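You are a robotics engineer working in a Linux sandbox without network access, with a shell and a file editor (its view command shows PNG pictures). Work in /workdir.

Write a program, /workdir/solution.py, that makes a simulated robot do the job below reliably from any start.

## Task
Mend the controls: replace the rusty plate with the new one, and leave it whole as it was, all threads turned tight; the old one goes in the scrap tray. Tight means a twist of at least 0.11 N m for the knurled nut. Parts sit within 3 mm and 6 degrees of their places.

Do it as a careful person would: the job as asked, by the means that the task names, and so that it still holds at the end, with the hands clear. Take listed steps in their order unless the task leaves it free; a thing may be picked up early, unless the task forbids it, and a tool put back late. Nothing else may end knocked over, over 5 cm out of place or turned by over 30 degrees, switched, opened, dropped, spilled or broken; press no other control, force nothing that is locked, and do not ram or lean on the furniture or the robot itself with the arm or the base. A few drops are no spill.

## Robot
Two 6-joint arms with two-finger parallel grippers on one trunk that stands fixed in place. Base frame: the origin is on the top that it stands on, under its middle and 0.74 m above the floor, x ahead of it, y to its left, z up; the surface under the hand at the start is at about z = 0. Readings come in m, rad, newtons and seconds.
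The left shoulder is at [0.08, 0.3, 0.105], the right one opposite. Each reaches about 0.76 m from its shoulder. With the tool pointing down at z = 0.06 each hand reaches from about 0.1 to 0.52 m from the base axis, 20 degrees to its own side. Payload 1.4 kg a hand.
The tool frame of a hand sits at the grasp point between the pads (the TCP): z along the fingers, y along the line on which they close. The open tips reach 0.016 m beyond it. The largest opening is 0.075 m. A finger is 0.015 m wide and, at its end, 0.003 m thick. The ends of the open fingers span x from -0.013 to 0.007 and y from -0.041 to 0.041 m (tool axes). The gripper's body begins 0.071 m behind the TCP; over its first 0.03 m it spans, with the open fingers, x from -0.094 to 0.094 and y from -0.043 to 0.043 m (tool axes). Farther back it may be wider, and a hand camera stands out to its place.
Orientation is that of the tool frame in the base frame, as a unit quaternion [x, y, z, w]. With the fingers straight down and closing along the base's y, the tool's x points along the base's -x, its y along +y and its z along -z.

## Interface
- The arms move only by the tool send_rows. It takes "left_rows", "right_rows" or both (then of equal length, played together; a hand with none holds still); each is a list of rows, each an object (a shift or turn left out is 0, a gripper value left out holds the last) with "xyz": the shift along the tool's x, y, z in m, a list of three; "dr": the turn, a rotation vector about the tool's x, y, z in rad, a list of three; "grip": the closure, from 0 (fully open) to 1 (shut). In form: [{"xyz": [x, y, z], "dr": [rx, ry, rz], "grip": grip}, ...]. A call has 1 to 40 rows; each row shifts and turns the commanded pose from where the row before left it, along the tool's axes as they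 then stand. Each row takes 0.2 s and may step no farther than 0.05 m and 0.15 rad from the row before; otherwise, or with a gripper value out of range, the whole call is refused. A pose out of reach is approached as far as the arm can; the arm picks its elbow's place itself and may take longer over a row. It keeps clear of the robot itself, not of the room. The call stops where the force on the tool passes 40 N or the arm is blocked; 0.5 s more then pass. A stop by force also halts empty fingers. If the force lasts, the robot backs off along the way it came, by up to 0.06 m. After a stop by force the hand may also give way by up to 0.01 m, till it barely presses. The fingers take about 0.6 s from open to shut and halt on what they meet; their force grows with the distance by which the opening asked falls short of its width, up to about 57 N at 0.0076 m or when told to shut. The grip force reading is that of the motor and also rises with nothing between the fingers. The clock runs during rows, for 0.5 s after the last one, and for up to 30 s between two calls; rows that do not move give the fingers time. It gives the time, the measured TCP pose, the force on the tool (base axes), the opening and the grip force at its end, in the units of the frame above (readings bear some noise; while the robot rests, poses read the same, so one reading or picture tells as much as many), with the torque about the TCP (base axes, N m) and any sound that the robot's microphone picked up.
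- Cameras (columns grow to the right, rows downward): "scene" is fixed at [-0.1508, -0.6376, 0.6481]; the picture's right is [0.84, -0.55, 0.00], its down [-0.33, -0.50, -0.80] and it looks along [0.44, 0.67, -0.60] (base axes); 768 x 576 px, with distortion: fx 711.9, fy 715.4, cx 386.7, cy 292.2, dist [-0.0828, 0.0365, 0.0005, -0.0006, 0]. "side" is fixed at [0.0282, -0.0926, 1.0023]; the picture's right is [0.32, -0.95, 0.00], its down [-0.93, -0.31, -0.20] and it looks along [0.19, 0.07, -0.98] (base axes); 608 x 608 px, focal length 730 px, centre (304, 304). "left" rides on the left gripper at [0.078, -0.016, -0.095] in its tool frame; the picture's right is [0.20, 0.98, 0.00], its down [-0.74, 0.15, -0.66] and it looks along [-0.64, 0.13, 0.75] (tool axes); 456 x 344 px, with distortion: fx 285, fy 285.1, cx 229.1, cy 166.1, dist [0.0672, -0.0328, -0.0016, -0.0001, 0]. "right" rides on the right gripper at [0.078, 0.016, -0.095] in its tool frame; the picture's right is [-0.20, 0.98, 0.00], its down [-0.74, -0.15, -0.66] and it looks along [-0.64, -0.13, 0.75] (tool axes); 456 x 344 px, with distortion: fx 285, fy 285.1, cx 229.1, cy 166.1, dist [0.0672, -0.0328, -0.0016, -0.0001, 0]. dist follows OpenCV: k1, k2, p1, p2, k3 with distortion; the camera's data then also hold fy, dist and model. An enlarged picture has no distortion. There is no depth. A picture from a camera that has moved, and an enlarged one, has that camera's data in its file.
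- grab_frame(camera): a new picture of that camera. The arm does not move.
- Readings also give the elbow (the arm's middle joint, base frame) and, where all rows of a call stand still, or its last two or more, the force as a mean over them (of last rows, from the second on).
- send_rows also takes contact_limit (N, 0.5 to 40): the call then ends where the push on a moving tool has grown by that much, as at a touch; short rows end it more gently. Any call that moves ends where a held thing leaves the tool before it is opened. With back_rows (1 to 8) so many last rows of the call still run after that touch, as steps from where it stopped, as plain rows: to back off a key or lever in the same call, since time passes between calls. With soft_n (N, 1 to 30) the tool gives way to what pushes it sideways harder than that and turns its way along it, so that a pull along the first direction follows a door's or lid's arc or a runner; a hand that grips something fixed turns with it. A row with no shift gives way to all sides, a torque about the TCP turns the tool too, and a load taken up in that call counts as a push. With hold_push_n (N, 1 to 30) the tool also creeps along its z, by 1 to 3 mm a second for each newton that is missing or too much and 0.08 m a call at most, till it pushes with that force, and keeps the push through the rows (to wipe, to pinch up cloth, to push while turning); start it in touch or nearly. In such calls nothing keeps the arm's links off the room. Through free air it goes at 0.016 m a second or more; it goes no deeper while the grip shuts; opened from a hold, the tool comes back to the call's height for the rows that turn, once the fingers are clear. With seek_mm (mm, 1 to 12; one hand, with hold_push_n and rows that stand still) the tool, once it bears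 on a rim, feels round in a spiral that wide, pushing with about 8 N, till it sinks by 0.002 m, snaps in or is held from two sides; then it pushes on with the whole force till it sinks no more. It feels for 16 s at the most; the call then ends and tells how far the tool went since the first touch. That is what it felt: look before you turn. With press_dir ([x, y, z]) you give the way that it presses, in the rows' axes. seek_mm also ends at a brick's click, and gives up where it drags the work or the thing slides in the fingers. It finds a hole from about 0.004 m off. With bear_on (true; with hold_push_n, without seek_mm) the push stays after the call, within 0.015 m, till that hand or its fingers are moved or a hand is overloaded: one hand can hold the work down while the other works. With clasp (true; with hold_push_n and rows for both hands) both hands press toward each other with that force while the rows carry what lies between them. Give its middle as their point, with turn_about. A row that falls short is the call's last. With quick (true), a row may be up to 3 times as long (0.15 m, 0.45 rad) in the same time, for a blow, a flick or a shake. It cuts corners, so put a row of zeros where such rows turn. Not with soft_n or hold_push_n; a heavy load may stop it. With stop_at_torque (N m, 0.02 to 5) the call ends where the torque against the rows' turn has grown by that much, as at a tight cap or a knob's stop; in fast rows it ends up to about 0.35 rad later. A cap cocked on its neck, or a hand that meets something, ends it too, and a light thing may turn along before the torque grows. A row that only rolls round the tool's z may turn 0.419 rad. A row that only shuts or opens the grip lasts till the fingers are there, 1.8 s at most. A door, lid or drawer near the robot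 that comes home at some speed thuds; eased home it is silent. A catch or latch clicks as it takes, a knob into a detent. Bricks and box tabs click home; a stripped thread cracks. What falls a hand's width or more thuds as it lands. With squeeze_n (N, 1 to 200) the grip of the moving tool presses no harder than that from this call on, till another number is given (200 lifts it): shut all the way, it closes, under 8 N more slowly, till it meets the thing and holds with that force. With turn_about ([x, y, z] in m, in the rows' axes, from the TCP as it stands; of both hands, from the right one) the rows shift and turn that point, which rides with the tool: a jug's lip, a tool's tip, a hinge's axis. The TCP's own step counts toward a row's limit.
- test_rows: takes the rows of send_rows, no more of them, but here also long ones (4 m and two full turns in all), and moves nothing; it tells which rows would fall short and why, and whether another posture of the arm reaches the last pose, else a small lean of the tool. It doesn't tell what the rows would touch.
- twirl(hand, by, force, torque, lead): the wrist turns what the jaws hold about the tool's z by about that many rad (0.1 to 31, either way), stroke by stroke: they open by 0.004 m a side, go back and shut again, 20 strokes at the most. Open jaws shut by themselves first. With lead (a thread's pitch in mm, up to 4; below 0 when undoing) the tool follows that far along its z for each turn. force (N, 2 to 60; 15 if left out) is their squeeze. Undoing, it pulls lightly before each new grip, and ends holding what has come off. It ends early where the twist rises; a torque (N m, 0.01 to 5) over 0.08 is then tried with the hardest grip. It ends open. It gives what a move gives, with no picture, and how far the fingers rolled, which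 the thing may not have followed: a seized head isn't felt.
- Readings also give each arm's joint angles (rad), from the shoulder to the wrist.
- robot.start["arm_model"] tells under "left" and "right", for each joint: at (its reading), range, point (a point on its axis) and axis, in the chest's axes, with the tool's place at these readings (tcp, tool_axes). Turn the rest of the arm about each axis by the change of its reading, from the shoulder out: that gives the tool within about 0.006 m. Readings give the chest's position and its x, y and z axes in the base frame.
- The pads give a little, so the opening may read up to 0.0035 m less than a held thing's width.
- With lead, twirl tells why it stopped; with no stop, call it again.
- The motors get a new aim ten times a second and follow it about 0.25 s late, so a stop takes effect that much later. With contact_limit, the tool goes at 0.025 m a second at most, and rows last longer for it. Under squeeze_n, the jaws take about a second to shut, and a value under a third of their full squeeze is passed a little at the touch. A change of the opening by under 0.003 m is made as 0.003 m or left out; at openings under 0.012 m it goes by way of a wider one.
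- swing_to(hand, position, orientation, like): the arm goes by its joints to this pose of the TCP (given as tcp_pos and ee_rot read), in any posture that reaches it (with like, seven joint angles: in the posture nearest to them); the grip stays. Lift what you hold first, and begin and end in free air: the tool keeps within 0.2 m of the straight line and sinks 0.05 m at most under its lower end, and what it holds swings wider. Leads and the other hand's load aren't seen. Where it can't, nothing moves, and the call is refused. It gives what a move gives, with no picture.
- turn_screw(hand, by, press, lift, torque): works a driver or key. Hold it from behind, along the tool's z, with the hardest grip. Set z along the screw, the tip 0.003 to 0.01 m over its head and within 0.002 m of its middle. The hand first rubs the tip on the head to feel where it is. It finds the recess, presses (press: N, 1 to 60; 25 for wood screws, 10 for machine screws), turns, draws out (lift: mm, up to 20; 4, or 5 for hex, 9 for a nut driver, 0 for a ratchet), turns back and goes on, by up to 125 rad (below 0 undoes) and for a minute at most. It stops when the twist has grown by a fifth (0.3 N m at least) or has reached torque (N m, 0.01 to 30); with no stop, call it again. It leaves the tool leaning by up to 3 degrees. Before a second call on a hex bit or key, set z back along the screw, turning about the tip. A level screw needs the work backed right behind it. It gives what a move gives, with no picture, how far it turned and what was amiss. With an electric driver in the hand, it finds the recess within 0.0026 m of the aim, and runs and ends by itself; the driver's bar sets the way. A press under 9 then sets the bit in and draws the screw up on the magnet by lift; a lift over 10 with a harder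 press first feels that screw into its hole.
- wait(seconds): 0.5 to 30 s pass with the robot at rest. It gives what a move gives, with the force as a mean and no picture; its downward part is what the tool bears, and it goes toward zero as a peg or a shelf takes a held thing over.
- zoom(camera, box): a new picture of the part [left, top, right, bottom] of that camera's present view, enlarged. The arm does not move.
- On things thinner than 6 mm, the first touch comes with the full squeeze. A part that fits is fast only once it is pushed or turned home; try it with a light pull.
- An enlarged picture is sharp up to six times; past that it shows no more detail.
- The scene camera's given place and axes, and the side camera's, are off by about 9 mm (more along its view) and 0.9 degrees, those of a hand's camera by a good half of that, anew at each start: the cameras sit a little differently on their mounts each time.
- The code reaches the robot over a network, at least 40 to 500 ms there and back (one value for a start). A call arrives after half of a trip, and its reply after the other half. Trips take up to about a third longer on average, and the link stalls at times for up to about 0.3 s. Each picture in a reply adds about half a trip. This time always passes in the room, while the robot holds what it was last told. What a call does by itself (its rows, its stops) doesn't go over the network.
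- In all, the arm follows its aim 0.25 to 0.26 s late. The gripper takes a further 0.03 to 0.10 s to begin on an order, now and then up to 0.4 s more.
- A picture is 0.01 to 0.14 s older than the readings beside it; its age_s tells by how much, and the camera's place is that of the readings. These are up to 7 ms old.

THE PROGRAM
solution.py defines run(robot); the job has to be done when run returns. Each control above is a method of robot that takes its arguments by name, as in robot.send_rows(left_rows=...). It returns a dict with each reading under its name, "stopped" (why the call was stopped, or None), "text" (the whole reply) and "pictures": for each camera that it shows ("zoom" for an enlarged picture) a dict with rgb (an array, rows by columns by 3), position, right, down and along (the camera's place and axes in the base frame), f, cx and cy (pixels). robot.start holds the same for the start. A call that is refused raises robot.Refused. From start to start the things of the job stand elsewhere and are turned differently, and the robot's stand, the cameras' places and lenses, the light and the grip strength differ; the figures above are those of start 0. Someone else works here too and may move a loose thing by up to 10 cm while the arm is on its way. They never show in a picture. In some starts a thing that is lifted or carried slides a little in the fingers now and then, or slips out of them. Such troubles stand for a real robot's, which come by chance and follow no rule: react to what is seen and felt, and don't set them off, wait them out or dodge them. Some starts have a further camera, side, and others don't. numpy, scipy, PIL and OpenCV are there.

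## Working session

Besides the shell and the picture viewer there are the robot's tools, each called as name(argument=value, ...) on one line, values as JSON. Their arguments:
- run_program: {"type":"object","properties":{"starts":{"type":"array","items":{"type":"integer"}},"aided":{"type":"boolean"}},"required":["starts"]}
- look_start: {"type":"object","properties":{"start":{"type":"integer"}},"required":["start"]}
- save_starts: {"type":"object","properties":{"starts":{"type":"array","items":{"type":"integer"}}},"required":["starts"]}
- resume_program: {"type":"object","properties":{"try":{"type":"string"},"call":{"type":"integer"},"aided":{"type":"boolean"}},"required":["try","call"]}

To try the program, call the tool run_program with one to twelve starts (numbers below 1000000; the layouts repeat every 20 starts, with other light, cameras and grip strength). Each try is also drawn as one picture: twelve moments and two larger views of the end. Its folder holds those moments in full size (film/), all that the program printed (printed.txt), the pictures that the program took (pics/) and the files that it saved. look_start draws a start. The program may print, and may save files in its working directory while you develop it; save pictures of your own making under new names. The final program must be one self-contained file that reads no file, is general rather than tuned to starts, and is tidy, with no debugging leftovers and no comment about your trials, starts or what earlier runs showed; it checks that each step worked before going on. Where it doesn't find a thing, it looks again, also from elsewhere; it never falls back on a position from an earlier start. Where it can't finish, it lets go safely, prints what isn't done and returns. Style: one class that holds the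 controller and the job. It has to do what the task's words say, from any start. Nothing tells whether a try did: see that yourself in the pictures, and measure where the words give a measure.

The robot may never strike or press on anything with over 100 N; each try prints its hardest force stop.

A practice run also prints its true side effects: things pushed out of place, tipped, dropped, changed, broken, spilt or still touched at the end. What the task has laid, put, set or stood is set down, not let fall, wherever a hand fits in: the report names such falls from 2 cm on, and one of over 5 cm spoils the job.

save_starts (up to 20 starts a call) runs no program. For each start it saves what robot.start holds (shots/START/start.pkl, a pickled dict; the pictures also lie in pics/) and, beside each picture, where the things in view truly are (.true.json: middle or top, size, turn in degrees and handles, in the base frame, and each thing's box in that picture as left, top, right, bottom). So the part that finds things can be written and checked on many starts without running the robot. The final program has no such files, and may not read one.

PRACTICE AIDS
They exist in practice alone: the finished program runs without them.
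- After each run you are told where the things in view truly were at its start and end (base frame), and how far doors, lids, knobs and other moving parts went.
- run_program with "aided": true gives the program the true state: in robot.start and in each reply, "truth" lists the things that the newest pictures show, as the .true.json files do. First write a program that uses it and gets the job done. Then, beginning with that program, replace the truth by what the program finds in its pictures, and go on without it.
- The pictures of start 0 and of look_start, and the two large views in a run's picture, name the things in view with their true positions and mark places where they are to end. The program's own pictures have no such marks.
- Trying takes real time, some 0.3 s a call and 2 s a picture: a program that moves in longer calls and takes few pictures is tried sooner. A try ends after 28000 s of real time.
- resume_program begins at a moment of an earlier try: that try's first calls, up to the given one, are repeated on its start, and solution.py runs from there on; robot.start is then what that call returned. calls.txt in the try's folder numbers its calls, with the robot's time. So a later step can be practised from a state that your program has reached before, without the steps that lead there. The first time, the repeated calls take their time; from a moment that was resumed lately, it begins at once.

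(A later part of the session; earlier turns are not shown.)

```bash
cd /workdir && ls && wc -l geo.py core.py job.py && cat job.py
```

```text
__pycache__
build.py
cks.txt
core.py
core0.py
core1.py
core_v1.py
core_v2.py
core_v3.py
core_v4.py
core_v5.py
dev.py
devwrap_inject.py
devwrap_plates.py
devwrap_resume_scrap.py
drops.py
dropset.py
e1.py
e2.py
e3.py
e4.py
e5.py
e6.py
e7.py
ed.py
fit1.pkl
fit2.pkl
geo.py
geo0.py
geo_v1.py
geo_v2.py
geo_v3.py
geo_v4.py
geo_v5.py
he.pkl
ident_an.py
job.py
job1.py
job_v1.py
job_v2.py
job_v3.py
job_v4.py
job_v5.py
key.py
lib0.py
mont.py
nutyaw.py
ov.py
pics
reach_an.py
runs
shapefit.py
shots
solution.py
solution_log030.py
start0
summ.py
t.png
t1.py
t10.py
t11.py
t12.py
t13.py
t14.py
t15.py
t16.py
t17.py
t18.py
t19.py
t2.py
t20.py
t21.py
t22.py
t3.py
t4.py
t5.py
t6.py
t7.py
t8.py
t9.py
tw.py
v
vis0.py
wh.py
  529 geo.py
  417 core.py
  761 job.py
 1707 total

    # ------------------------------------------------------------ finding loose parts

    def others(self, part):
        return [other for other in (*self.knobs, *self.nuts, self.rusty, self.new, self.tray) if other is not part]

    def surroundings(self, part, small=True):
        """All that is known to stand about, but for one part, with or without loose small ones."""
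        solids = [placed(shape, self.jig) for shape in self.jig_solids() if shape is not JIG_WIRING]
        for other in self.others(part):
            if other.seen and (small or not other.round):
                solids += [placed(shape, other.frame) for shape in (TRAY_WALLS if other is self.tray else [other.shape])]
        return solids

    def match(self, view, part, frame, span, yaws=(0.0,), doubt=0.5 * MM):
        """A part's pose in a view, sought within span m of a pose whose height is in some doubt; None if not there."""
        lying = pose(rotation=frame[:3, :3]) if part.round else np.eye(4)
        outlines, expected = outlines_for(view, part, lying), inverse(view.camera) @ frame @ inverse(lying)
        if part.round:
            start = best_of(*sweep(view, [expected], outlines, grid(span, 0.5 * MM) @ view.camera[:3, :3]))
            found = fit(view, start, outlines, [5 * MM + doubt, 5 * MM + doubt, doubt, 0.01, 0.01, 0.01], (8, 6, 4, 3))
        else:
            frames = [expected @ upright((0, 0, 0), yaw) for yaw in yaws]
            shifts = grid(span, max(2 * MM, span / 16)) @ view.camera[:3, :3]
            fits = [fit(view, start, outlines, [0.02, 0.02, doubt, 0.02, 0.02, 0.1], (8, 6, 4, 3, 2, 2), step=3)
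                    for start in (expected, best_of(*sweep(view, frames, outlines, shifts, least=0.1)))]
            found = max(fits, key=lambda found: found.count)
        self.note(part.kind, view, found, outlines)
        if found.share > (0.45 if part.round else 0.7) and found.count > 30:
            return view.camera @ found.frame @ lying
        return None

    def spot(self, part, span):
        """Look for a part within span m of where it was; tells whether it is there."""
        view = self.close_up(part, apply(part.frame, part.middle), 0.045 + 2 * span) if part.round else self.look()
        frame = self.match(view, part, part.frame, span)
        part.seen = frame is not None
        if part.seen:
            part.frame = frame
        return part.seen

    def viewpoints(self, part):
        """Poses from which to look for a part: over the place where it is thought to be, then all round it."""
        guess, hand = part.frame[:2, 3].copy(), self.hand
        rings = [(0, 0, turn) for turn in (0, 1.2, -1.2)]
        rings += [(radius, angle, turn) for turn in (0, 1.2, -1.2) for radius, count in ((0.08, 4), (0.16, 6))
                  for angle in np.linspace(0, 2 * np.pi, count, endpoint=False)]
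        for radius, angle, turn in rings:
            x, y = guess + radius * np.array([np.sin(angle), np.cos(angle)])
            if part.round:
                self.use(hand if y * SIDE[hand] > -0.06 else OTHER[hand])
            target = self.facing((np.clip(x, 0.2, self.jig[0, 3] + 0.1), y, 0.135), turn) @ pose((0.025, 0, 0))
            if self.reaches(target, 0.3):
                yield target

    def search(self, part):
        """Find a part whose place is only guessed."""
        finder = self.find_round if part.round else self.find_tray if part is self.tray else self.find_plate
        for target in self.viewpoints(part):
            if not self.held and self.width() < OPEN - 5 * MM:
                self.move(raised(self.tool(), max(0, CLEAR - self.tool()[2, 3])))
                self.open_to(OPEN)
            self.travel(target)
            frame = finder(self.look(), part)
            if frame is not None:
                part.frame, part.seen = frame, True
                return
        raise Unfinished(f"a {part.kind} was not found")

    def find_tray(self, view, part):
        for patch in patches(view, coloured(view, "tray"), 0.028)[:1]:
            if patch.area > 1e-3:
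                frame = self.match(view, part, upright((*patch.middle, 0)), 0.08, np.radians(np.arange(0, 180, 5)))
                return None if frame is None else upright((*frame[:2, 3], 0), heading(frame))
        return None

    def find_plate(self, view, part):
        outlines = outlines_for(view, part)
        for guess, roll in product(plate_guesses(view), (0, 0.6, -0.6)):
            found = fit(view, inverse(view.camera) @ guess @ pose(rotation=(0, roll, 0)), outlines,
                        [0.01, 0.01, 0.015, 0.2, 0.3, 0.1], (8, 6, 5, 4, 3, 2, 2), step=3)
            frame, eye = view.camera @ found.frame, inverse(found.frame)[:3, 3]
            lies = -0.01 < apply(frame, PLATE.vertices)[:, 2].min() < 0.07 and frame[0, 3] < self.jig[0, 3] + 0.13
            shows = found.share > 0.86 and found.count > 95 and eye[2] > 0.4 * np.linalg.norm(eye)
            if lies and shows and tilt(frame) < 1.2:
                self.note(part.kind, view, found, outlines)
                if is_rusty(view, found.frame) == (part is self.rusty):
                    return self.from_two_sides(part, view, frame)
        return None

    def from_two_sides(self, plate, view, frame):
        """A plate's pose with the help of a second view, since one outline leaves its roll and height in doubt."""
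        place = (min(frame[0, 3], self.jig[0, 3] + 0.1), frame[1, 3], 0.125)
        targets = [target for target in (self.facing(place, turn) for turn in TURNS) if self.reaches(target, 0.3)]
        if not targets:
            return frame
        self.travel(min(targets, key=lambda target: abs(target[:3, 0] @ self.tool()[:3, 0] - 0.2)))
        views = (view, self.look())

        def fits(start, roll_spread):
            return [fit(view, inverse(view.camera) @ start, outlines_for(view, plate),
                        [0.01, 0.01, 0.01, 0.1, roll_spread, 0.05], (8, 6, 4, 3, 2, 2), step=3) for view in views]

        starts = [frame @ pose(rotation=(0, roll + np.arcsin(frame[2, 0]), 0)) for roll in np.linspace(-1.2, 1.2, 25)]
        frame = max(starts, key=lambda start: sum(found.count + 100 * found.share for found in fits(start, 0.005)))
        blur = np.diag(np.r_[[MM] * 3, [0.01] * 3] ** 2)
        information, pull = np.diag(1 / np.r_[[0.01] * 3, [0.1] * 3] ** 2), np.zeros(6)
        for view, found in zip(views, fits(frame, 0.1)):
            self.note(plate.kind, view, found, outlines_for(view, plate))
            weight = np.linalg.inv(np.linalg.inv(found.information / 16 + np.eye(6)) + blur) * (found.share > 0.7)
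            information, pull = information + weight, pull + weight @ twist(inverse(frame) @ view.camera @ found.frame)
        return frame @ pose(*np.split(np.linalg.solve(information, pull), 2))

    def find_round(self, view, part):
        """Look closely at the spots in a view that may be a lost knob or nut."""
        to_camera, eye = inverse(view.camera), view.camera[:3, 3]
        if part.kind == "knob":
            base, above = np.zeros_like(view.hidden), np.zeros_like(view.hidden)
            paint(view, base, JIG_BASE, to_camera @ self.jig, 2 * MM)
            for shape in self.jig_solids()[:-1]:
                paint(view, above, shape, to_camera @ self.jig, 0)
            view.hidden |= base & ~above
        scores, points = round_guesses(self.without_alike(view, part), part)
        scores -= np.linalg.norm(points[:, :2] - part.frame[:2, 3], axis=1)
        points = points[np.argsort(-scores)]
        ground, heights = relief(self.surroundings(part, small=False)), np.arange(60, -1, -1) * MM
        for point in points[points[:, 0] < self.jig[0, 3] + 0.215][:5]:
            ray = eye + np.outer((heights + part.middle[2] - eye[2]) / (point[2] - eye[2]), point - eye)
            point = ray[np.argmax(ground(ray) >= heights)]
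            frame = None if self.accounted_for(part, point) else self.lying(part, point)[1]
            if frame is not None and not self.accounted_for(part, apply(frame, part.middle)):
                return self.identify(part, frame)
        return None

    def alike(self, part):
        """The poses that the other parts of a kind are known to have."""
        return [self.seat(other) if other.fitted else other.frame for other in self.others(part)
                if other.kind == part.kind and (other.fitted or other.seen)]

    def without_alike(self, view, part):
        for frame in self.alike(part):
            paint(view, view.hidden, part.shape, inverse(view.camera) @ frame, MM)
        return view

    def close_up(self, part, point, span):
        """An enlarged view of a round part at a point, in which what stands in front of it is marked as hidden."""
        view = self.without_alike(self.look(point, span), part)
        for shape in self.surroundings(part, small=False):
            faces = ConvexHull(shape.vertices).equations
            between = faces[np.argmax(faces @ (*point, 1))]
            if between @ (*point, 1) > 4 * MM and between @ view.camera[:, 3] < 0:
                paint(view, view.hidden, shape, inverse(view.camera), 1.5 * MM)
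        return view

    def accounted_for(self, part, point):
        return any(np.linalg.norm(apply(frame, part.middle) - point) < 0.7 * part.size[0] for frame in self.alike(part))

    def lying(self, part, point, scores=0.0):
        """Add an enlarged picture to the scores of the ways in which a round part may lie; gives the best pose too."""
        view = self.close_up(part, point, 0.06)
        frames = [inverse(view.camera) @ pose(point) @ rest for rest in resting_poses(part)]
        outlines = outlines_for(view, part)
        contrasts, frames = sweep(view, frames, outlines, grid(12 * MM, 0.8 * MM) @ view.camera[:3, :3])
        shares = [fit(view, frame, outlines, [5 * MM] * 3 + [0.01] * 3, (6, 4, 3)).share for frame in frames]
        scores = scores + contrasts + shares
        return scores, self.match(view, part, view.camera @ best_of(scores, frames), MM, doubt=10 * MM)

    def identify(self, part, frame):
        """How a round part lies, from close by and from two sides, since one outline can mean two poses."""
        scores = 0.0
        for turn in (-0.8, 0.8):
            point = apply(frame, part.middle)
            self.travel(self.facing((min(point[0], self.jig[0, 3] + 0.1), point[1], max(CLEAR, point[2] + 0.05)), turn))
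            scores, frame = self.lying(part, point, scores)
            if frame is None:
                return None
        if part.kind == "nut" and frame[:3, 2] @ part.frame[:3, 2] < 0:    # its two faces look the same
            frame = flipped(part, frame)
        lowest = apply(frame, part.shape.vertices)[:, 2].min()
        return raised(frame, -lowest) if lowest < 6 * MM else frame

    # ------------------------------------------------------------ taking and setting down

    def fits_in(self, ground, target, part, opening):
        """Whether the arm reaches a pose with the hand clear of the relief, and of what may stand behind the work."""
        points = apply(target, hand_points(part.size[0], opening))
        behind = 2 * (points[:, 0] - max(self.jig[0, 3] + 0.12, apply(target, (0, 0, TIP))[0] + 0.02))
        return ((points[:, 2] + part.give > np.maximum(ground(points), behind)).all()
                and self.reaches(target) and self.reaches(raised(target, 0.03)) and self.keeps_clear(target))

    def grasp(self, part, frame):
        """The best tool pose and opening with which to take a part as it lies; None if there is none."""
        middle, axis, shifts = apply(frame, part.middle), frame[:3, 2], [0]
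        if not part.round:
            middle[2] -= abs(frame[2, 0]) * part.size[0] / 2
            along = heading(self.jig) - SIDE[self.hand] * np.pi / 2
            yaws = along + wrap(heading(frame) - heading(self.jig), np.pi) + np.array([0, np.pi])
            shifts = np.array([0, 25, -25, 50, -50] if abs(frame[2, 0]) < 0.35 else []) * MM
        elif abs(axis[2]) < 0.95:
            yaws = np.arctan2(axis[1], axis[0]) + np.array([0, np.pi])
        else:
            yaws = heading(self.facing(middle)) + TURNS
        options = []
        for (rank, yaw), shift in product(enumerate(yaws), shifts):
            point = middle + shift * frame[:3, 1]
            turn = self.turn_of(pointing_down(point, yaw))
            if abs(turn) < ROLL + 0.15:
                down = self.facing(point, np.clip(turn, -ROLL, ROLL))
                square = np.arctan2(-axis @ down[:3, 0], axis[2])
                for lean, opening in product(LEANS, (part.opening, part.size[0] + 8 * MM)):
                    cost = abs(wrap(lean - square)) + rank * (0.003 if part.round else 0.3) + 12 * abs(shift) - 0.1 * opening
                    options.append((cost, leaning(raised(down, -part.depth), lean), opening))
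        ground = relief(self.surroundings(part))
        return next(((target, opening) for _, target, opening in sorted(options, key=lambda option: option[0])
                     if self.fits_in(ground, target, part, opening)), None)

    def take(self, part, frame):
        """Shut the fingers on a part that lies at a pose; tells whether they hold it."""
        self.send([{"grip": 1.0}], squeeze_n=part.squeeze)
        self.note("took")
        if self.holding(part):
            self.hold(part, inverse(self.tool()) @ frame)
        return self.holding(part)

    def hold(self, part, frame):
        """Note the grip on a part that lay at a pose in the tool's frame; the pads centre it and set it square."""
        middle = apply(frame, part.middle) * (1, 0, 1)
        part.grip = (pose(middle, (0, np.arctan2(frame[0, 2], frame[2, 2]), 0))
                     @ upright(-part.middle, 0 if part.round else np.pi / 2))
        part.spin = (0 if part.fitted else part.spin) + np.arctan2(frame[1, 0], frame[1, 1])
        part.fitted, part.seen, self.held = False, False, part

    def lift(self, height):
        """Raise the held part; tells whether it came. One that stays fast on its post is left there as fitted."""
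        part, start = self.held, self.tool()
        self.trim[self.hand][2] = max(self.trim[self.hand][2], 0)
< truncated lines 326-542 >
...e turns of the tool between which it stays upright over a post."""
        ends = []
        for sign in (-1, 1):
            turn = 0.3
            while turn < 1.85 and self.reaches(self.over_nut(post, 8 * MM, sign * (turn + 0.1))):
                turn += 0.1
            ends.append(sign * turn)
        return ends

    def roll(self, post, end, heights, pace=0.3, **options):
        """Turn the tool about a post, while its tips pass through some heights above the plate."""
        start = wrap(heading(self.tool()) - heading(self.over_nut(post, 0)))
        shares = np.linspace(0, 1, int(max(3, np.ceil(abs(end - start) / pace))) + 1)[1:]
        heights = np.interp(shares, np.linspace(0, 1, len(heights)), heights)
        targets = [self.over_nut(post, height, start + share * (end - start)) for share, height in zip(shares, heights)]
        if pace > 0.13:
            options.update(quick=True, turn_step=0.4)
        self.move(*targets, **options)

    def wind_back(self, post, turn, rise):
        """Let go of a nut that stands a rise above its seat, and place the fingers for the next stroke."""
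        height = max(0.6 * MM, rise - 0.5 * MM)
        self.roll(post, turn, [height + lift * MM for lift in (1, 3, 3, 3, 0)], opening=26 * MM)
        self.settle(self.over_nut(post, height, turn), 2 * MM, 0.6 * MM + rise / 4, 0.04)
        self.note("settled")
        return height

    def unscrew(self, nut):
        """Undo a nut stroke by stroke, trying it with a light pull once it may be free, and lift it off."""
        post = nut.post
        self.open_to(nut.opening)
        self.approach(lambda: self.over_nut(post, 3 * MM))
        low, high = self.stroke_range(post)
        lead, rise = PITCH * (high - low) / (2 * np.pi), 0.0
        for stroke in range(int(2 * THREAD / lead)):
            height = self.wind_back(post, low, rise)
            lay = inverse(self.tool()) @ raised(self.seat(nut), rise)
            self.roll(post, high, [height, height + lead], opening=0, squeeze_n=40 if stroke else 60)
            self.note("rolled")
            rise = min(rise + lead, THREAD)
            if rise < THREAD:
                continue
            before = self.tool()[2, 3]
            self.move(self.over_nut(post, height + 13 * MM, high), step=0.004)
            self.note("pulled")
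            if not self.holding(nut):
                self.open_to(nut.opening)
                if self.height_on_post(nut, rise) is None:
                    nut.fitted, nut.frame = False, self.seat(nut)
                    return
            elif self.tool()[2, 3] > before + 6 * MM:
                self.hold(nut, lay)
                self.move(self.facing(self.on_jig(post, CLEAR), high), step=0.006)
                return
            self.move(self.over_nut(post, height, high), step=0.006)
        raise Unfinished("a nut did not come off")

    def twist_felt(self):
        return self.state[self.hand + "_wrist_torque"][2]

    def screw_on(self, nut):
        """Start the held nut on its thread and run it down; tells whether it got tight."""
        post = nut.post
        low, high = self.stroke_range(post)
        lead = PITCH * (high - low) / (2 * np.pi)
        self.leave()
        nut.fitted = True
        self.roll(post, low, [self.tool()[2, 3] - TIP - NUT_SEAT - 4 * MM] * 2, pace=0.12)
        self.note("started")
        rise, free = THREAD - lead / 2, [self.twist_felt()]
        for stroke in range(int(2 * THREAD / lead)):
            height = self.wind_back(post, high, rise) - (3 * MM if stroke < 2 else 0)
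            self.roll(post, low, [height, height - lead], opening=0, squeeze_n=40)
            self.note("rolled")
            rise, self.friction[post] = max(rise - lead, 0), np.median(free)
            if stroke < 3 or (self.holding(nut) and self.twist_felt() < self.friction[post] + 0.08):
                free.append(self.twist_felt())
            elif self.wrench(nut) > TIGHT / 2 and self.wrench(nut) > TIGHT:
                return True
        return False

    def wrench(self, nut):
        """A short stroke with the hardest grip; gives the twist with which the nut held out against it."""
        height, felt = self.wind_back(nut.post, 0.5, 1.5 * MM), []
        for turn in (0.17, -0.16, -0.5):
            self.roll(nut.post, turn, [height] * 2, pace=0.12, opening=None if felt else 0, squeeze_n=200)
            felt.append(self.twist_felt() - self.friction[nut.post])
        self.note(f"tightened {np.round(felt, 2)}")
        return np.mean(felt) * self.holding(nut)

    # ------------------------------------------------------------ putting parts on the posts

    def carrying(self, point, yaw):
        """The tool pose that has the held part upright with its foot on a point, and a plate or knob along a yaw."""
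        if self.held.round:
            away = heading(self.facing(point))
            turn = np.clip(wrap(yaw - self.held.spin - away), -0.8, 0.8) * (self.held.kind == "knob")
            return upright(point, away + turn) @ inverse(self.held.grip)
        both = [upright(point, yaw + turn) @ inverse(self.held.grip) for turn in (0, np.pi)]
        return min(both, key=lambda target: abs(self.turn_of(target)))

    def over_post(self, height, shift=(0, 0)):
        """The tool pose that has the held part on its post's axis, with its foot at a height."""
        return self.carrying(apply(self.jig, (shift[0], POSTS[self.held.post] + shift[1], height)), heading(self.jig))

    def thread(self, *ledges):
        """Carry the held part to its post, measure both there, and lower it past some ledges; tells whether it went."""
        self.hover(lambda: self.over_post(SHAFT_TOP + 10 * MM))
        self.measure_grip()
        self.settle(self.over_post(SHAFT_TOP + 5 * MM), 2 * MM, 2 * MM)
        self.sight()
        if all(self.lower_past(ledge) for ledge in ledges):
            return True
        self.lift(SHAFT_TOP + 12 * MM - self.foot_height())
        return False

    def lower_past(self, ledge):
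        """Lower the held part past a ledge on its post; where it catches, circle lightly till it sinks."""
        for centre in np.array([(0, 0), (0, 0), (1, 0), (-1, 0), (0, 1), (0, -1)]) * 1.5 * MM:
            self.move(self.over_post(ledge + 4 * MM, centre), step=0.005)
            self.settle(self.over_post(ledge + 2 * MM, centre), 0.7 * MM, MM, 0.015, 4)
            self.move(self.over_post(ledge - 4 * MM, centre), step=0.003)
            self.note(f"down {ledge * 1e3:.0f} {centre * 1e3} foot {self.foot_height() * 1e3:.1f}")
            if self.foot_height() > ledge - 1.2 * MM:
                circles = [self.over_post(ledge - (0.5 + 4 * share) * MM,
                                          centre + (3 + 3 * share) * MM * np.array([np.cos(angle), np.sin(angle)]))
                           for share, angle in np.linspace((0, 0), (1, 8 * np.pi), 33)]
                self.move(*circles, self.over_post(ledge - 4 * MM, centre))
                self.note(f"circled foot {self.foot_height() * 1e3:.1f}")
            if self.foot_height() < ledge - 1.2 * MM:
                return True
        return False

    def height_on_post(self, part, rise=0.0):
        """How far above its seat a picture shows a part, which is expected at a rise; None if it is not there."""
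        seat = self.seat(part)
        view = self.look(apply(seat, part.middle), 0.05) if part.round else self.look()
        frame = self.match(view, part, raised(seat, rise), 3 * MM, doubt=3 * MM)
        if frame is None or np.linalg.norm(frame[:2, 3] - seat[:2, 3]) > 4 * MM:
            return None
        self.note(f"height on post {(frame[:3, 3] - seat[:3, 3]) * 1e3}")
        return frame[2, 3] - seat[2, 3]

    def is_home(self, part):
        """Whether a part is seen on its seat, from here or else from one of two other sides."""
        for turn in (-0.8, 0.8, None):
            height = self.height_on_post(part)
            if height is not None and abs(height) < 4 * MM:
                return True
            if turn:
                self.hover(lambda: self.facing(self.on_jig(part.post, CLEAR + 0.01), turn))
        return False

    def locate(self, plate):
        """Find a loose plate. One that has come down over the posts is pressed level, and then counts as fitted."""
        self.search(plate)
        offset = inverse(self.seat(plate)) @ plate.frame
        if np.linalg.norm(offset[:2, 3]) < 0.01 and abs(offset[0, 1]) < 0.1:
            astride = pointing_down((0, 0.024 * SIDE[self.hand], NUT_SEAT + TIP), -SIDE[self.hand] * np.pi / 2)
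            self.open_to(18 * MM)
            self.approach(lambda: raised(self.jig @ astride, 25 * MM), 10 * MM)
            self.move(raised(self.jig @ astride, -8 * MM), step=0.003)
            self.note("levelled")
            plate.fitted = self.tool()[2, 3] < astride[2, 3] + 4 * MM
            self.move(raised(self.jig @ astride, 30 * MM), step=0.01)
            self.open_to(OPEN)
            plate.fitted = plate.fitted and self.is_home(plate)
            if not plate.fitted:
                self.search(plate)

    # ------------------------------------------------------------ the steps
    # Each goes on from how things stand and tells whether its aim is reached, so that it can be repeated.

    def take_off(self, part):
        if part.fitted:
            self.use_nearer(self.on_jig(part.post, 0))
            (self.unscrew if part.kind == "nut" else self.take_from_seat)(part)
        return self.stand(part)

    def scrap(self, plate):
        """A plate that has fallen into the tray is taken up again and laid down, if a few tries will do that."""
        self.use("right")
        if not (self.held and self.tray.seen):
            self.search(self.tray)
        if not (self.held or plate.fitted):
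            self.locate(plate)
            self.seen_in_tray += self.in_tray(plate)
            if self.in_tray(plate) and (self.laid or self.seen_in_tray > 4):
                return True
        self.laid = False
        if not self.held:
            (self.take_from_seat if plate.fitted else self.pick)(plate)
        if self.held:
            self.travel(self.carrying((*self.tray.frame[:2, 3], 0.086), heading(self.tray.frame)))
            if self.spot(self.tray, 0.01):
                self.measure_grip()
                target = self.carrying((*self.tray.frame[:2, 3], TRAY_FLOOR), heading(self.tray.frame))
                self.laid = self.set_down(raised(target, max(0, TRAY_FLOOR - apply(target, (0, 0, TIP))[2])), 2.5 * MM)
        return False

    def in_tray(self, plate):
        body = apply(inverse(self.tray.frame) @ plate.frame, PLATE.vertices)
        return (np.abs(body).max(0) < (0.05, 0.105, 0.018)).all()

    def fit_plate(self, plate):
        self.use("left")
        if not self.held:
            self.locate(plate)
            if plate.fitted:
                return True
            if not self.pick(plate):
                return False
            self.measure_grip()
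        if not self.thread(SHAFT_TOP, BUSH_TOP):
            return False
        self.move(self.over_post(PLATE_SEAT - 3 * MM), step=0.003)
        self.note(f"plate foot {self.foot_height() * 1e3:.1f}")
        self.move(self.over_post(PLATE_SEAT + MM))
        plate.fitted = True
        self.withdraw(plate)
        plate.fitted = self.is_home(plate)
        return plate.fitted

    def fit_nut(self, nut):
        """The thread takes one way up only, so a nut that would not tighten is taken off and turned over."""
        if nut.fitted:
            self.use_nearer(self.on_jig(nut.post, 0))
            self.unscrew(nut)
        if not (self.stand(nut) and self.pick(nut) and self.thread(SHAFT_TOP, BUSH_TOP)):
            return False
        tight = self.screw_on(nut)
        self.withdraw(nut)
        if not tight:
            self.unscrew(nut)
            if self.held:
                nut.grip = flipped(nut, nut.grip)
        return tight

    def retighten(self, nuts):
        """Tightening a nut eases the others, so all are gone over till none of them gives."""
        twists = []
        for nut in nuts[::SIDE[self.hand]]:
            self.use_nearer(self.on_jig(nut.post, 0))
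            self.open_to(nut.opening)
            self.approach(lambda: self.over_nut(nut.post, 3 * MM))
            twists += [self.wrench(nut), self.wrench(nut)]
            self.withdraw(nut)
        return min(twists) > TIGHT

    def fit_knob(self, knob):
        """A knob is home when it has been heard to snap and is seen on its seat; else it is taken off again."""
        if knob.fitted:
            self.take_from_seat(knob)
        snaps = self.snaps
        if not (self.stand(knob) and self.pick(knob) and self.thread(SHAFT_TOP)):
            return False
        self.move(self.over_post(KNOB_SEAT), step=0.004)
        for beyond in (18 * MM, 30 * MM, 42 * MM):
            self.move(self.over_post(KNOB_SEAT - beyond), step=0.003)
            if self.snaps > snaps:
                break
        self.note(f"pushed {self.foot_height() * 1e3:.1f} {self.snaps > snaps}")
        self.move(self.over_post(KNOB_SEAT), step=0.008)
        knob.fitted = True
        self.withdraw(knob)
        return self.is_home(knob) and self.snaps > snaps

    def persist(self, step, part):
        self.note(f"STEP {step.__name__} {getattr(part, 'kind', 'all')[:4]}{getattr(part, 'post', '')}")
        for attempt in range(12):
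            try:
                if step(part):
                    return
            except Slipped:
                self.note("TROUBLE slipped")
            self.note(f"AGAIN {step.__name__} {attempt}")
        raise Unfinished("the step failed again and again")

    def prepare(self):
        for hand in ("right", "left"):
            self.use(hand)
            self.calibrate_camera()
        self.find_jig()
        self.tray.frame, self.new.frame = self.jig @ pose((0, -0.26, 0)), self.jig @ pose((0.03, 0.245, 0))

    def mend(self):
        steps = [("take the knobs off", self.take_off, self.knobs),
                 ("take the nuts off", self.take_off, self.nuts),
                 ("put the rusty plate in the tray", self.scrap, [self.rusty]),
                 ("put the new plate on", self.fit_plate, [self.new]),
                 ("screw the nuts on", self.fit_nut, self.nuts),
                 ("make sure that all nuts are tight", self.retighten, [self.nuts]),
                 ("push the knobs on", self.fit_knob, self.knobs)]
        try:
            self.prepare()
            while steps:
                _, step, parts = steps[0]
                for part in parts[::SIDE[self.hand]]:
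                    self.persist(step, part)
                del steps[0]
        except (Unfinished, self.robot.Refused) as reason:
            print(f"Stopped: {reason}. Not done: {'; '.join(name for name, _, _ in steps)}.")
            self.note("FAILED")
            self.let_go()
        self.rest()


def run(robot):
    Mender(robot).mend()
```

```bash
cd /workdir && sed -n 222,445p job.py
```

```text
            self.hold(part, inverse(self.tool()) @ frame)
        return self.holding(part)

    def hold(self, part, frame):
        """Note the grip on a part that lay at a pose in the tool's frame; the pads centre it and set it square."""
        middle = apply(frame, part.middle) * (1, 0, 1)
        part.grip = (pose(middle, (0, np.arctan2(frame[0, 2], frame[2, 2]), 0))
                     @ upright(-part.middle, 0 if part.round else np.pi / 2))
        part.spin = (0 if part.fitted else part.spin) + np.arctan2(frame[1, 0], frame[1, 1])
        part.fitted, part.seen, self.held = False, False, part

    def lift(self, height):
        """Raise the held part; tells whether it came. One that stays fast on its post is left there as fitted."""
        part, start = self.held, self.tool()
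        self.trim[self.hand][2] = max(self.trim[self.hand][2], 0)
        for more in (0, 10 * MM, 20 * MM) if part.kind == "knob" else (0,):
            target = raised(start, height + more)
            self.move(target, step=0.005)
            self.note("lifted")
            if self.push() > -6.5 or self.tool()[2, 3] > target[2, 3] - 8 * MM:
                return True
        self.move(start, step=0.005)
        part.fitted = True
        self.withdraw(part)
        return False

    def withdraw(self, part):
        self.open_to(part.opening)
        self.move(raised(self.tool(), 0.03), step=0.01)
        self.sight()

    def take_from_seat(self, part):
        """Take a knob or a plate off the posts."""
        plan = self.grasp(part, self.seat(part))
        if plan is None:
            raise Unfinished(f"a {part.kind} is out of reach")
        relative = inverse(self.seat(part)) @ plan[0]
        self.open_to(plan[1])
        self.approach(lambda: self.seat(part) @ relative)
        if self.take(part, self.seat(part)):
            self.lift(SHAFT_TOP + 12 * MM - self.seat(part)[2, 3])
        else:
            part.fitted, part.frame = False, self.seat(part)
            self.open_to(plan[1])

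    def pick(self, part):
        """Pick up a loose part where it was seen; tells whether that worked.

        If it does not show from over its place, it is sought anew; if it hides so again, it is tried for all the same.
        """
        plan = self.grasp(part, part.frame)
        if plan is None:
            self.drag(part)
            return False
        relative = inverse(part.frame) @ plan[0]
        self.open_to(plan[1])
        if not self.travel(raised(plan[0], 0.03)):
            return False
        part.missed = not self.spot(part, 0.015) and not part.missed
        if part.missed:
            return False
        self.settle(raised(part.frame @ relative, 0.03), 2 * MM, 3 * MM)
        self.move(part.frame @ relative, step=0.008)
        self.spot(part, 6 * MM)
        self.settle(part.frame @ relative, 1.5 * MM, 0.8 * MM, 0.03)
        self.note("taking")
        if not self.take(part, part.frame):
            part.seen = False
            self.open_to(plan[1])
            return False
        return self.lift(0.025)

    def way_out(self, part):
        """The level shift that takes a part onto the freest ground; a plate may push small parts aside."""
        ground = relief(self.surroundings(part, small=part.round))
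        around = apply(upright(apply(part.frame, part.middle), heading(part.frame)), grid(1, 0.1) * (part.size / 2 + 0.012))

        def hindrance(way):
            remote = max(0.1, abs(part.frame[0, 3] + way[0] - self.jig[0, 3]))
            return ground(around + way).mean() + ground(around + way / 2).mean() / 2 + 0.02 * np.linalg.norm(way) + 0.2 * remote

        return min((apply(upright((0, 0, 0), angle), (length, 0, 0))
                    for angle in np.arange(16) * np.pi / 8 for length in (0.015, 0.025, 0.035, 0.05)), key=hindrance)

    def drag(self, part):
        """Draw a part that the fingers cannot get round onto free ground.

        The shut fingertips press on a round part; of a plate, their corner is set squarely into the middle hole.
        """
        ground, way = relief(self.surroundings(part)), self.way_out(part)
        along, middle = way / np.linalg.norm(way), apply(part.frame, part.middle)
        if part.round:
            top, slope, leans = middle + (0, 0, np.ptp(apply(part.frame, part.shape.vertices)[:, 2]) / 2), (0, 0, 0), [0]
        else:
            top, slope, leans = middle + (0, 0, MM), np.cross((0, 0, 1), part.frame[:3, 2]), [-0.5, -0.35]
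        square = pose(top, slope) @ pose(-top)

        def merit(level):
            points = apply(square @ level, hand_points(0, 0))
            points = points[points[:, 2] > top[2] + 4 * MM]
            hold = 2 * MM * (abs(level[:3, 1] @ along) - level[2, 0])
            return self.reaches(square @ level, 0.1) + min(0, np.min(points[:, 2] - ground(points))) + hold

        level = max((leaning(self.facing(top - MM * along, turn) @ pose((-4 * MM * lean, 0, 0)), lean)
                     for turn in TURNS for lean in leans), key=merit)
        if self.travel(raised(square @ level, 0.03)):
            self.spot(part, 0.01)
            shift = apply(part.frame, part.middle) - middle
            start, end = pose(shift) @ square @ level, pose(shift + way - (0, 0, 0 if part.round else top[2])) @ level
            self.open_to(0)
            self.settle(start @ pose((0, 0, -6 * MM)), MM, 1.5 * MM)
            self.move(start @ pose((0, 0, 7 * MM)), step=0.004)
            self.note("pressed")
            for goal in [end] if part.round else [pose(0.01 * along) @ end, end]:
                self.move(raised(goal, -7 * MM), step=0.004)
                self.move(pose((*np.clip(gap(self.tool(), goal)[:2], -0.02, 0.02), -7 * MM)) @ goal, step=0.004)
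                self.note(f"dragged {way * 1e3}")
            self.aim[self.hand], self.trim[self.hand] = self.reading(), np.zeros(6)
            self.move(raised(self.tool(), 0.03), step=0.01)
        for other in (*self.knobs, *self.nuts):
            other.seen = other.seen and np.linalg.norm(other.frame[:3, 3] - middle - way) > part.size[1] / 2 + 0.02
        part.seen = False

    def measure_grip(self):
        """See how the held part sits between the fingers."""
        part, to_camera = self.held, inverse(self.mount[self.hand])
        if part.round:
            view = self.look(apply(self.tool() @ part.grip, part.middle), 0.05, past_load=False)
            spread, span = [2 * MM, 0.3 * MM, 0.7 * MM, 0.005, 0.03, 0.001], 7 * MM
        else:
            view = self.look(past_load=False)
            spread, span = [0.5 * MM, 3 * MM, 2 * MM, 0.05, 0.1, 0.01], 10 * MM
        outlines = outlines_for(view, part)
        shifts = np.outer(np.linspace(-span, span, 41), to_camera[:3, 0])
        found = fit(view, best_of(*sweep(view, [to_camera @ part.grip], outlines, shifts)), outlines,
                    spread, (10, 8, 6, 4, 3, 2), step=3)
        self.note("held", view, found, outlines)
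        if found.share > 0.6 and found.count > 20:
            part.grip = self.mount[self.hand] @ found.frame

    def placing(self, part, spots):
        """The spot and tool pose at which the held round part comes down on the table as upright as may be."""
        square = wrap(np.pi - np.arctan2(part.grip[0, 2], part.grip[2, 2]))
        ground, body = relief(self.surroundings(part)), apply(part.grip, part.shape.vertices)
        for lean, spot, turn in product(sorted(LEANS, key=lambda lean: abs(lean - square)), spots, TURNS):
            target = self.facing(spot, turn) @ pose(rotation=(0, lean, 0))
            middle = apply(target @ part.grip, part.middle)
            lowest = apply(target, np.r_[body, fingertips(0)[0].vertices])[:, 2].min()
            target = pose((*(spot - middle)[:2], -lowest)) @ target
            if self.fits_in(ground, target, part, part.opening):
                return spot, target
        raise Unfinished(f"there is no free place for a {part.kind}")

    def bare(self, view, spot):
        """Whether there is nothing but the table around a spot."""
        disc = grid(0.026, 0.002)
        disc = spot + disc[np.linalg.norm(disc, axis=1) < 0.026]
        pixels = project(view, apply(inverse(view.camera), disc))
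        shown = inside(view, pixels) & (sample(view.hidden, pixels[None])[0] == 0)
        if shown.mean() < 0.4:
            return False
        light, warm, red = sample(cv2.GaussianBlur(view.channels["any"], (0, 0), 1), pixels[None])[0][shown].T
        odd = (np.abs(light - np.median(light)) > 0.4) | (np.abs(warm) > 0.2) | (np.abs(red) > 0.2)
        self.note(f"bare: shown {shown.mean():.2f} odd {odd.mean():.3f} light {np.median(light):.2f}")
        return odd.mean() < 0.02 and abs(np.median(light)) < 0.45

    def set_down(self, target, ease=0.0):
        """Lower the held part till it or the fingertips touch, ease up a little if asked, let go and draw back.

        Tells whether it did; where something is in the way, it keeps hold.
        """
        if not self.travel(raised(target, 0.04)):
            return False
        self.move(raised(target, 6 * MM), step=0.015)
        self.move(raised(target, -2 * MM), step=0.003)
        if self.tool()[2, 3] < target[2, 3] + 0.012:
            self.settle(target, 5 * MM, 1.5 * MM, 0.05, 2)
        self.note("setting down")
        if self.tool()[2, 3] > target[2, 3] + 0.018:
            self.move(raised(target, 0.04), step=0.01)
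            return False
        if ease:
            self.settle(raised(self.tool(), ease), 5 * MM, 1.5 * MM, 0.05, 3)
        self.open_to(self.held.opening)
        self.move(raised(target, 30 * MM), step=0.01)
        return True

    def park(self):
        """Set the held knob or nut down on a bare spot beside the jig, as near to its post as may be."""
        part = self.held
        self.measure_grip()
        row = 1 if part.kind == "knob" else -1
        taken = [other.frame[:3, 3] for other in self.others(part) if other.seen and other.round]
        spots = [apply(self.jig, (side * x, y, 0)) for side in (row, -row) for x in (0.078, 0.105)
                 for y in sorted(np.arange(-4, 5) * 0.024, key=lambda y: abs(y - POSTS[part.post]))]
        spots = [spot for spot in spots if all(np.linalg.norm(spot - other) > 0.04 for other in taken)]
        while True:
            spot, target = self.placing(part, spots)
            self.travel(self.facing((*spot[:2], CLEAR)))
            if self.bare(self.look(), spot) and self.set_down(target):
                break
            spots = [other for other in spots if other is not spot]
        if tilt(target @ part.grip) < 0.1:
            part.frame = upright(spot, heading(part.frame))
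            self.spot(part, 0.015)

    def stand(self, part):
        """Work toward having a loose knob or nut upright on the table, where its post's hand can take it squarely.

        One that lies otherwise is taken with the tool leaning one way and set down with it leaning the other.
        """
        if self.held:
            self.park()
        if not part.seen:
            self.search(part)
        self.use_nearer(self.on_jig(part.post, 0))
        plan = self.grasp(part, part.frame)
        if plan and tilt(part.frame) < 0.1 and abs(part.frame[2, 3]) < 5 * MM and tilt(plan[0]) > np.pi - 0.03:
            return True
        if plan is None or tilt(part.frame) > 0.3:
            self.use_nearer(part.frame[:3, 3])
        self.pick(part)
        return False
```

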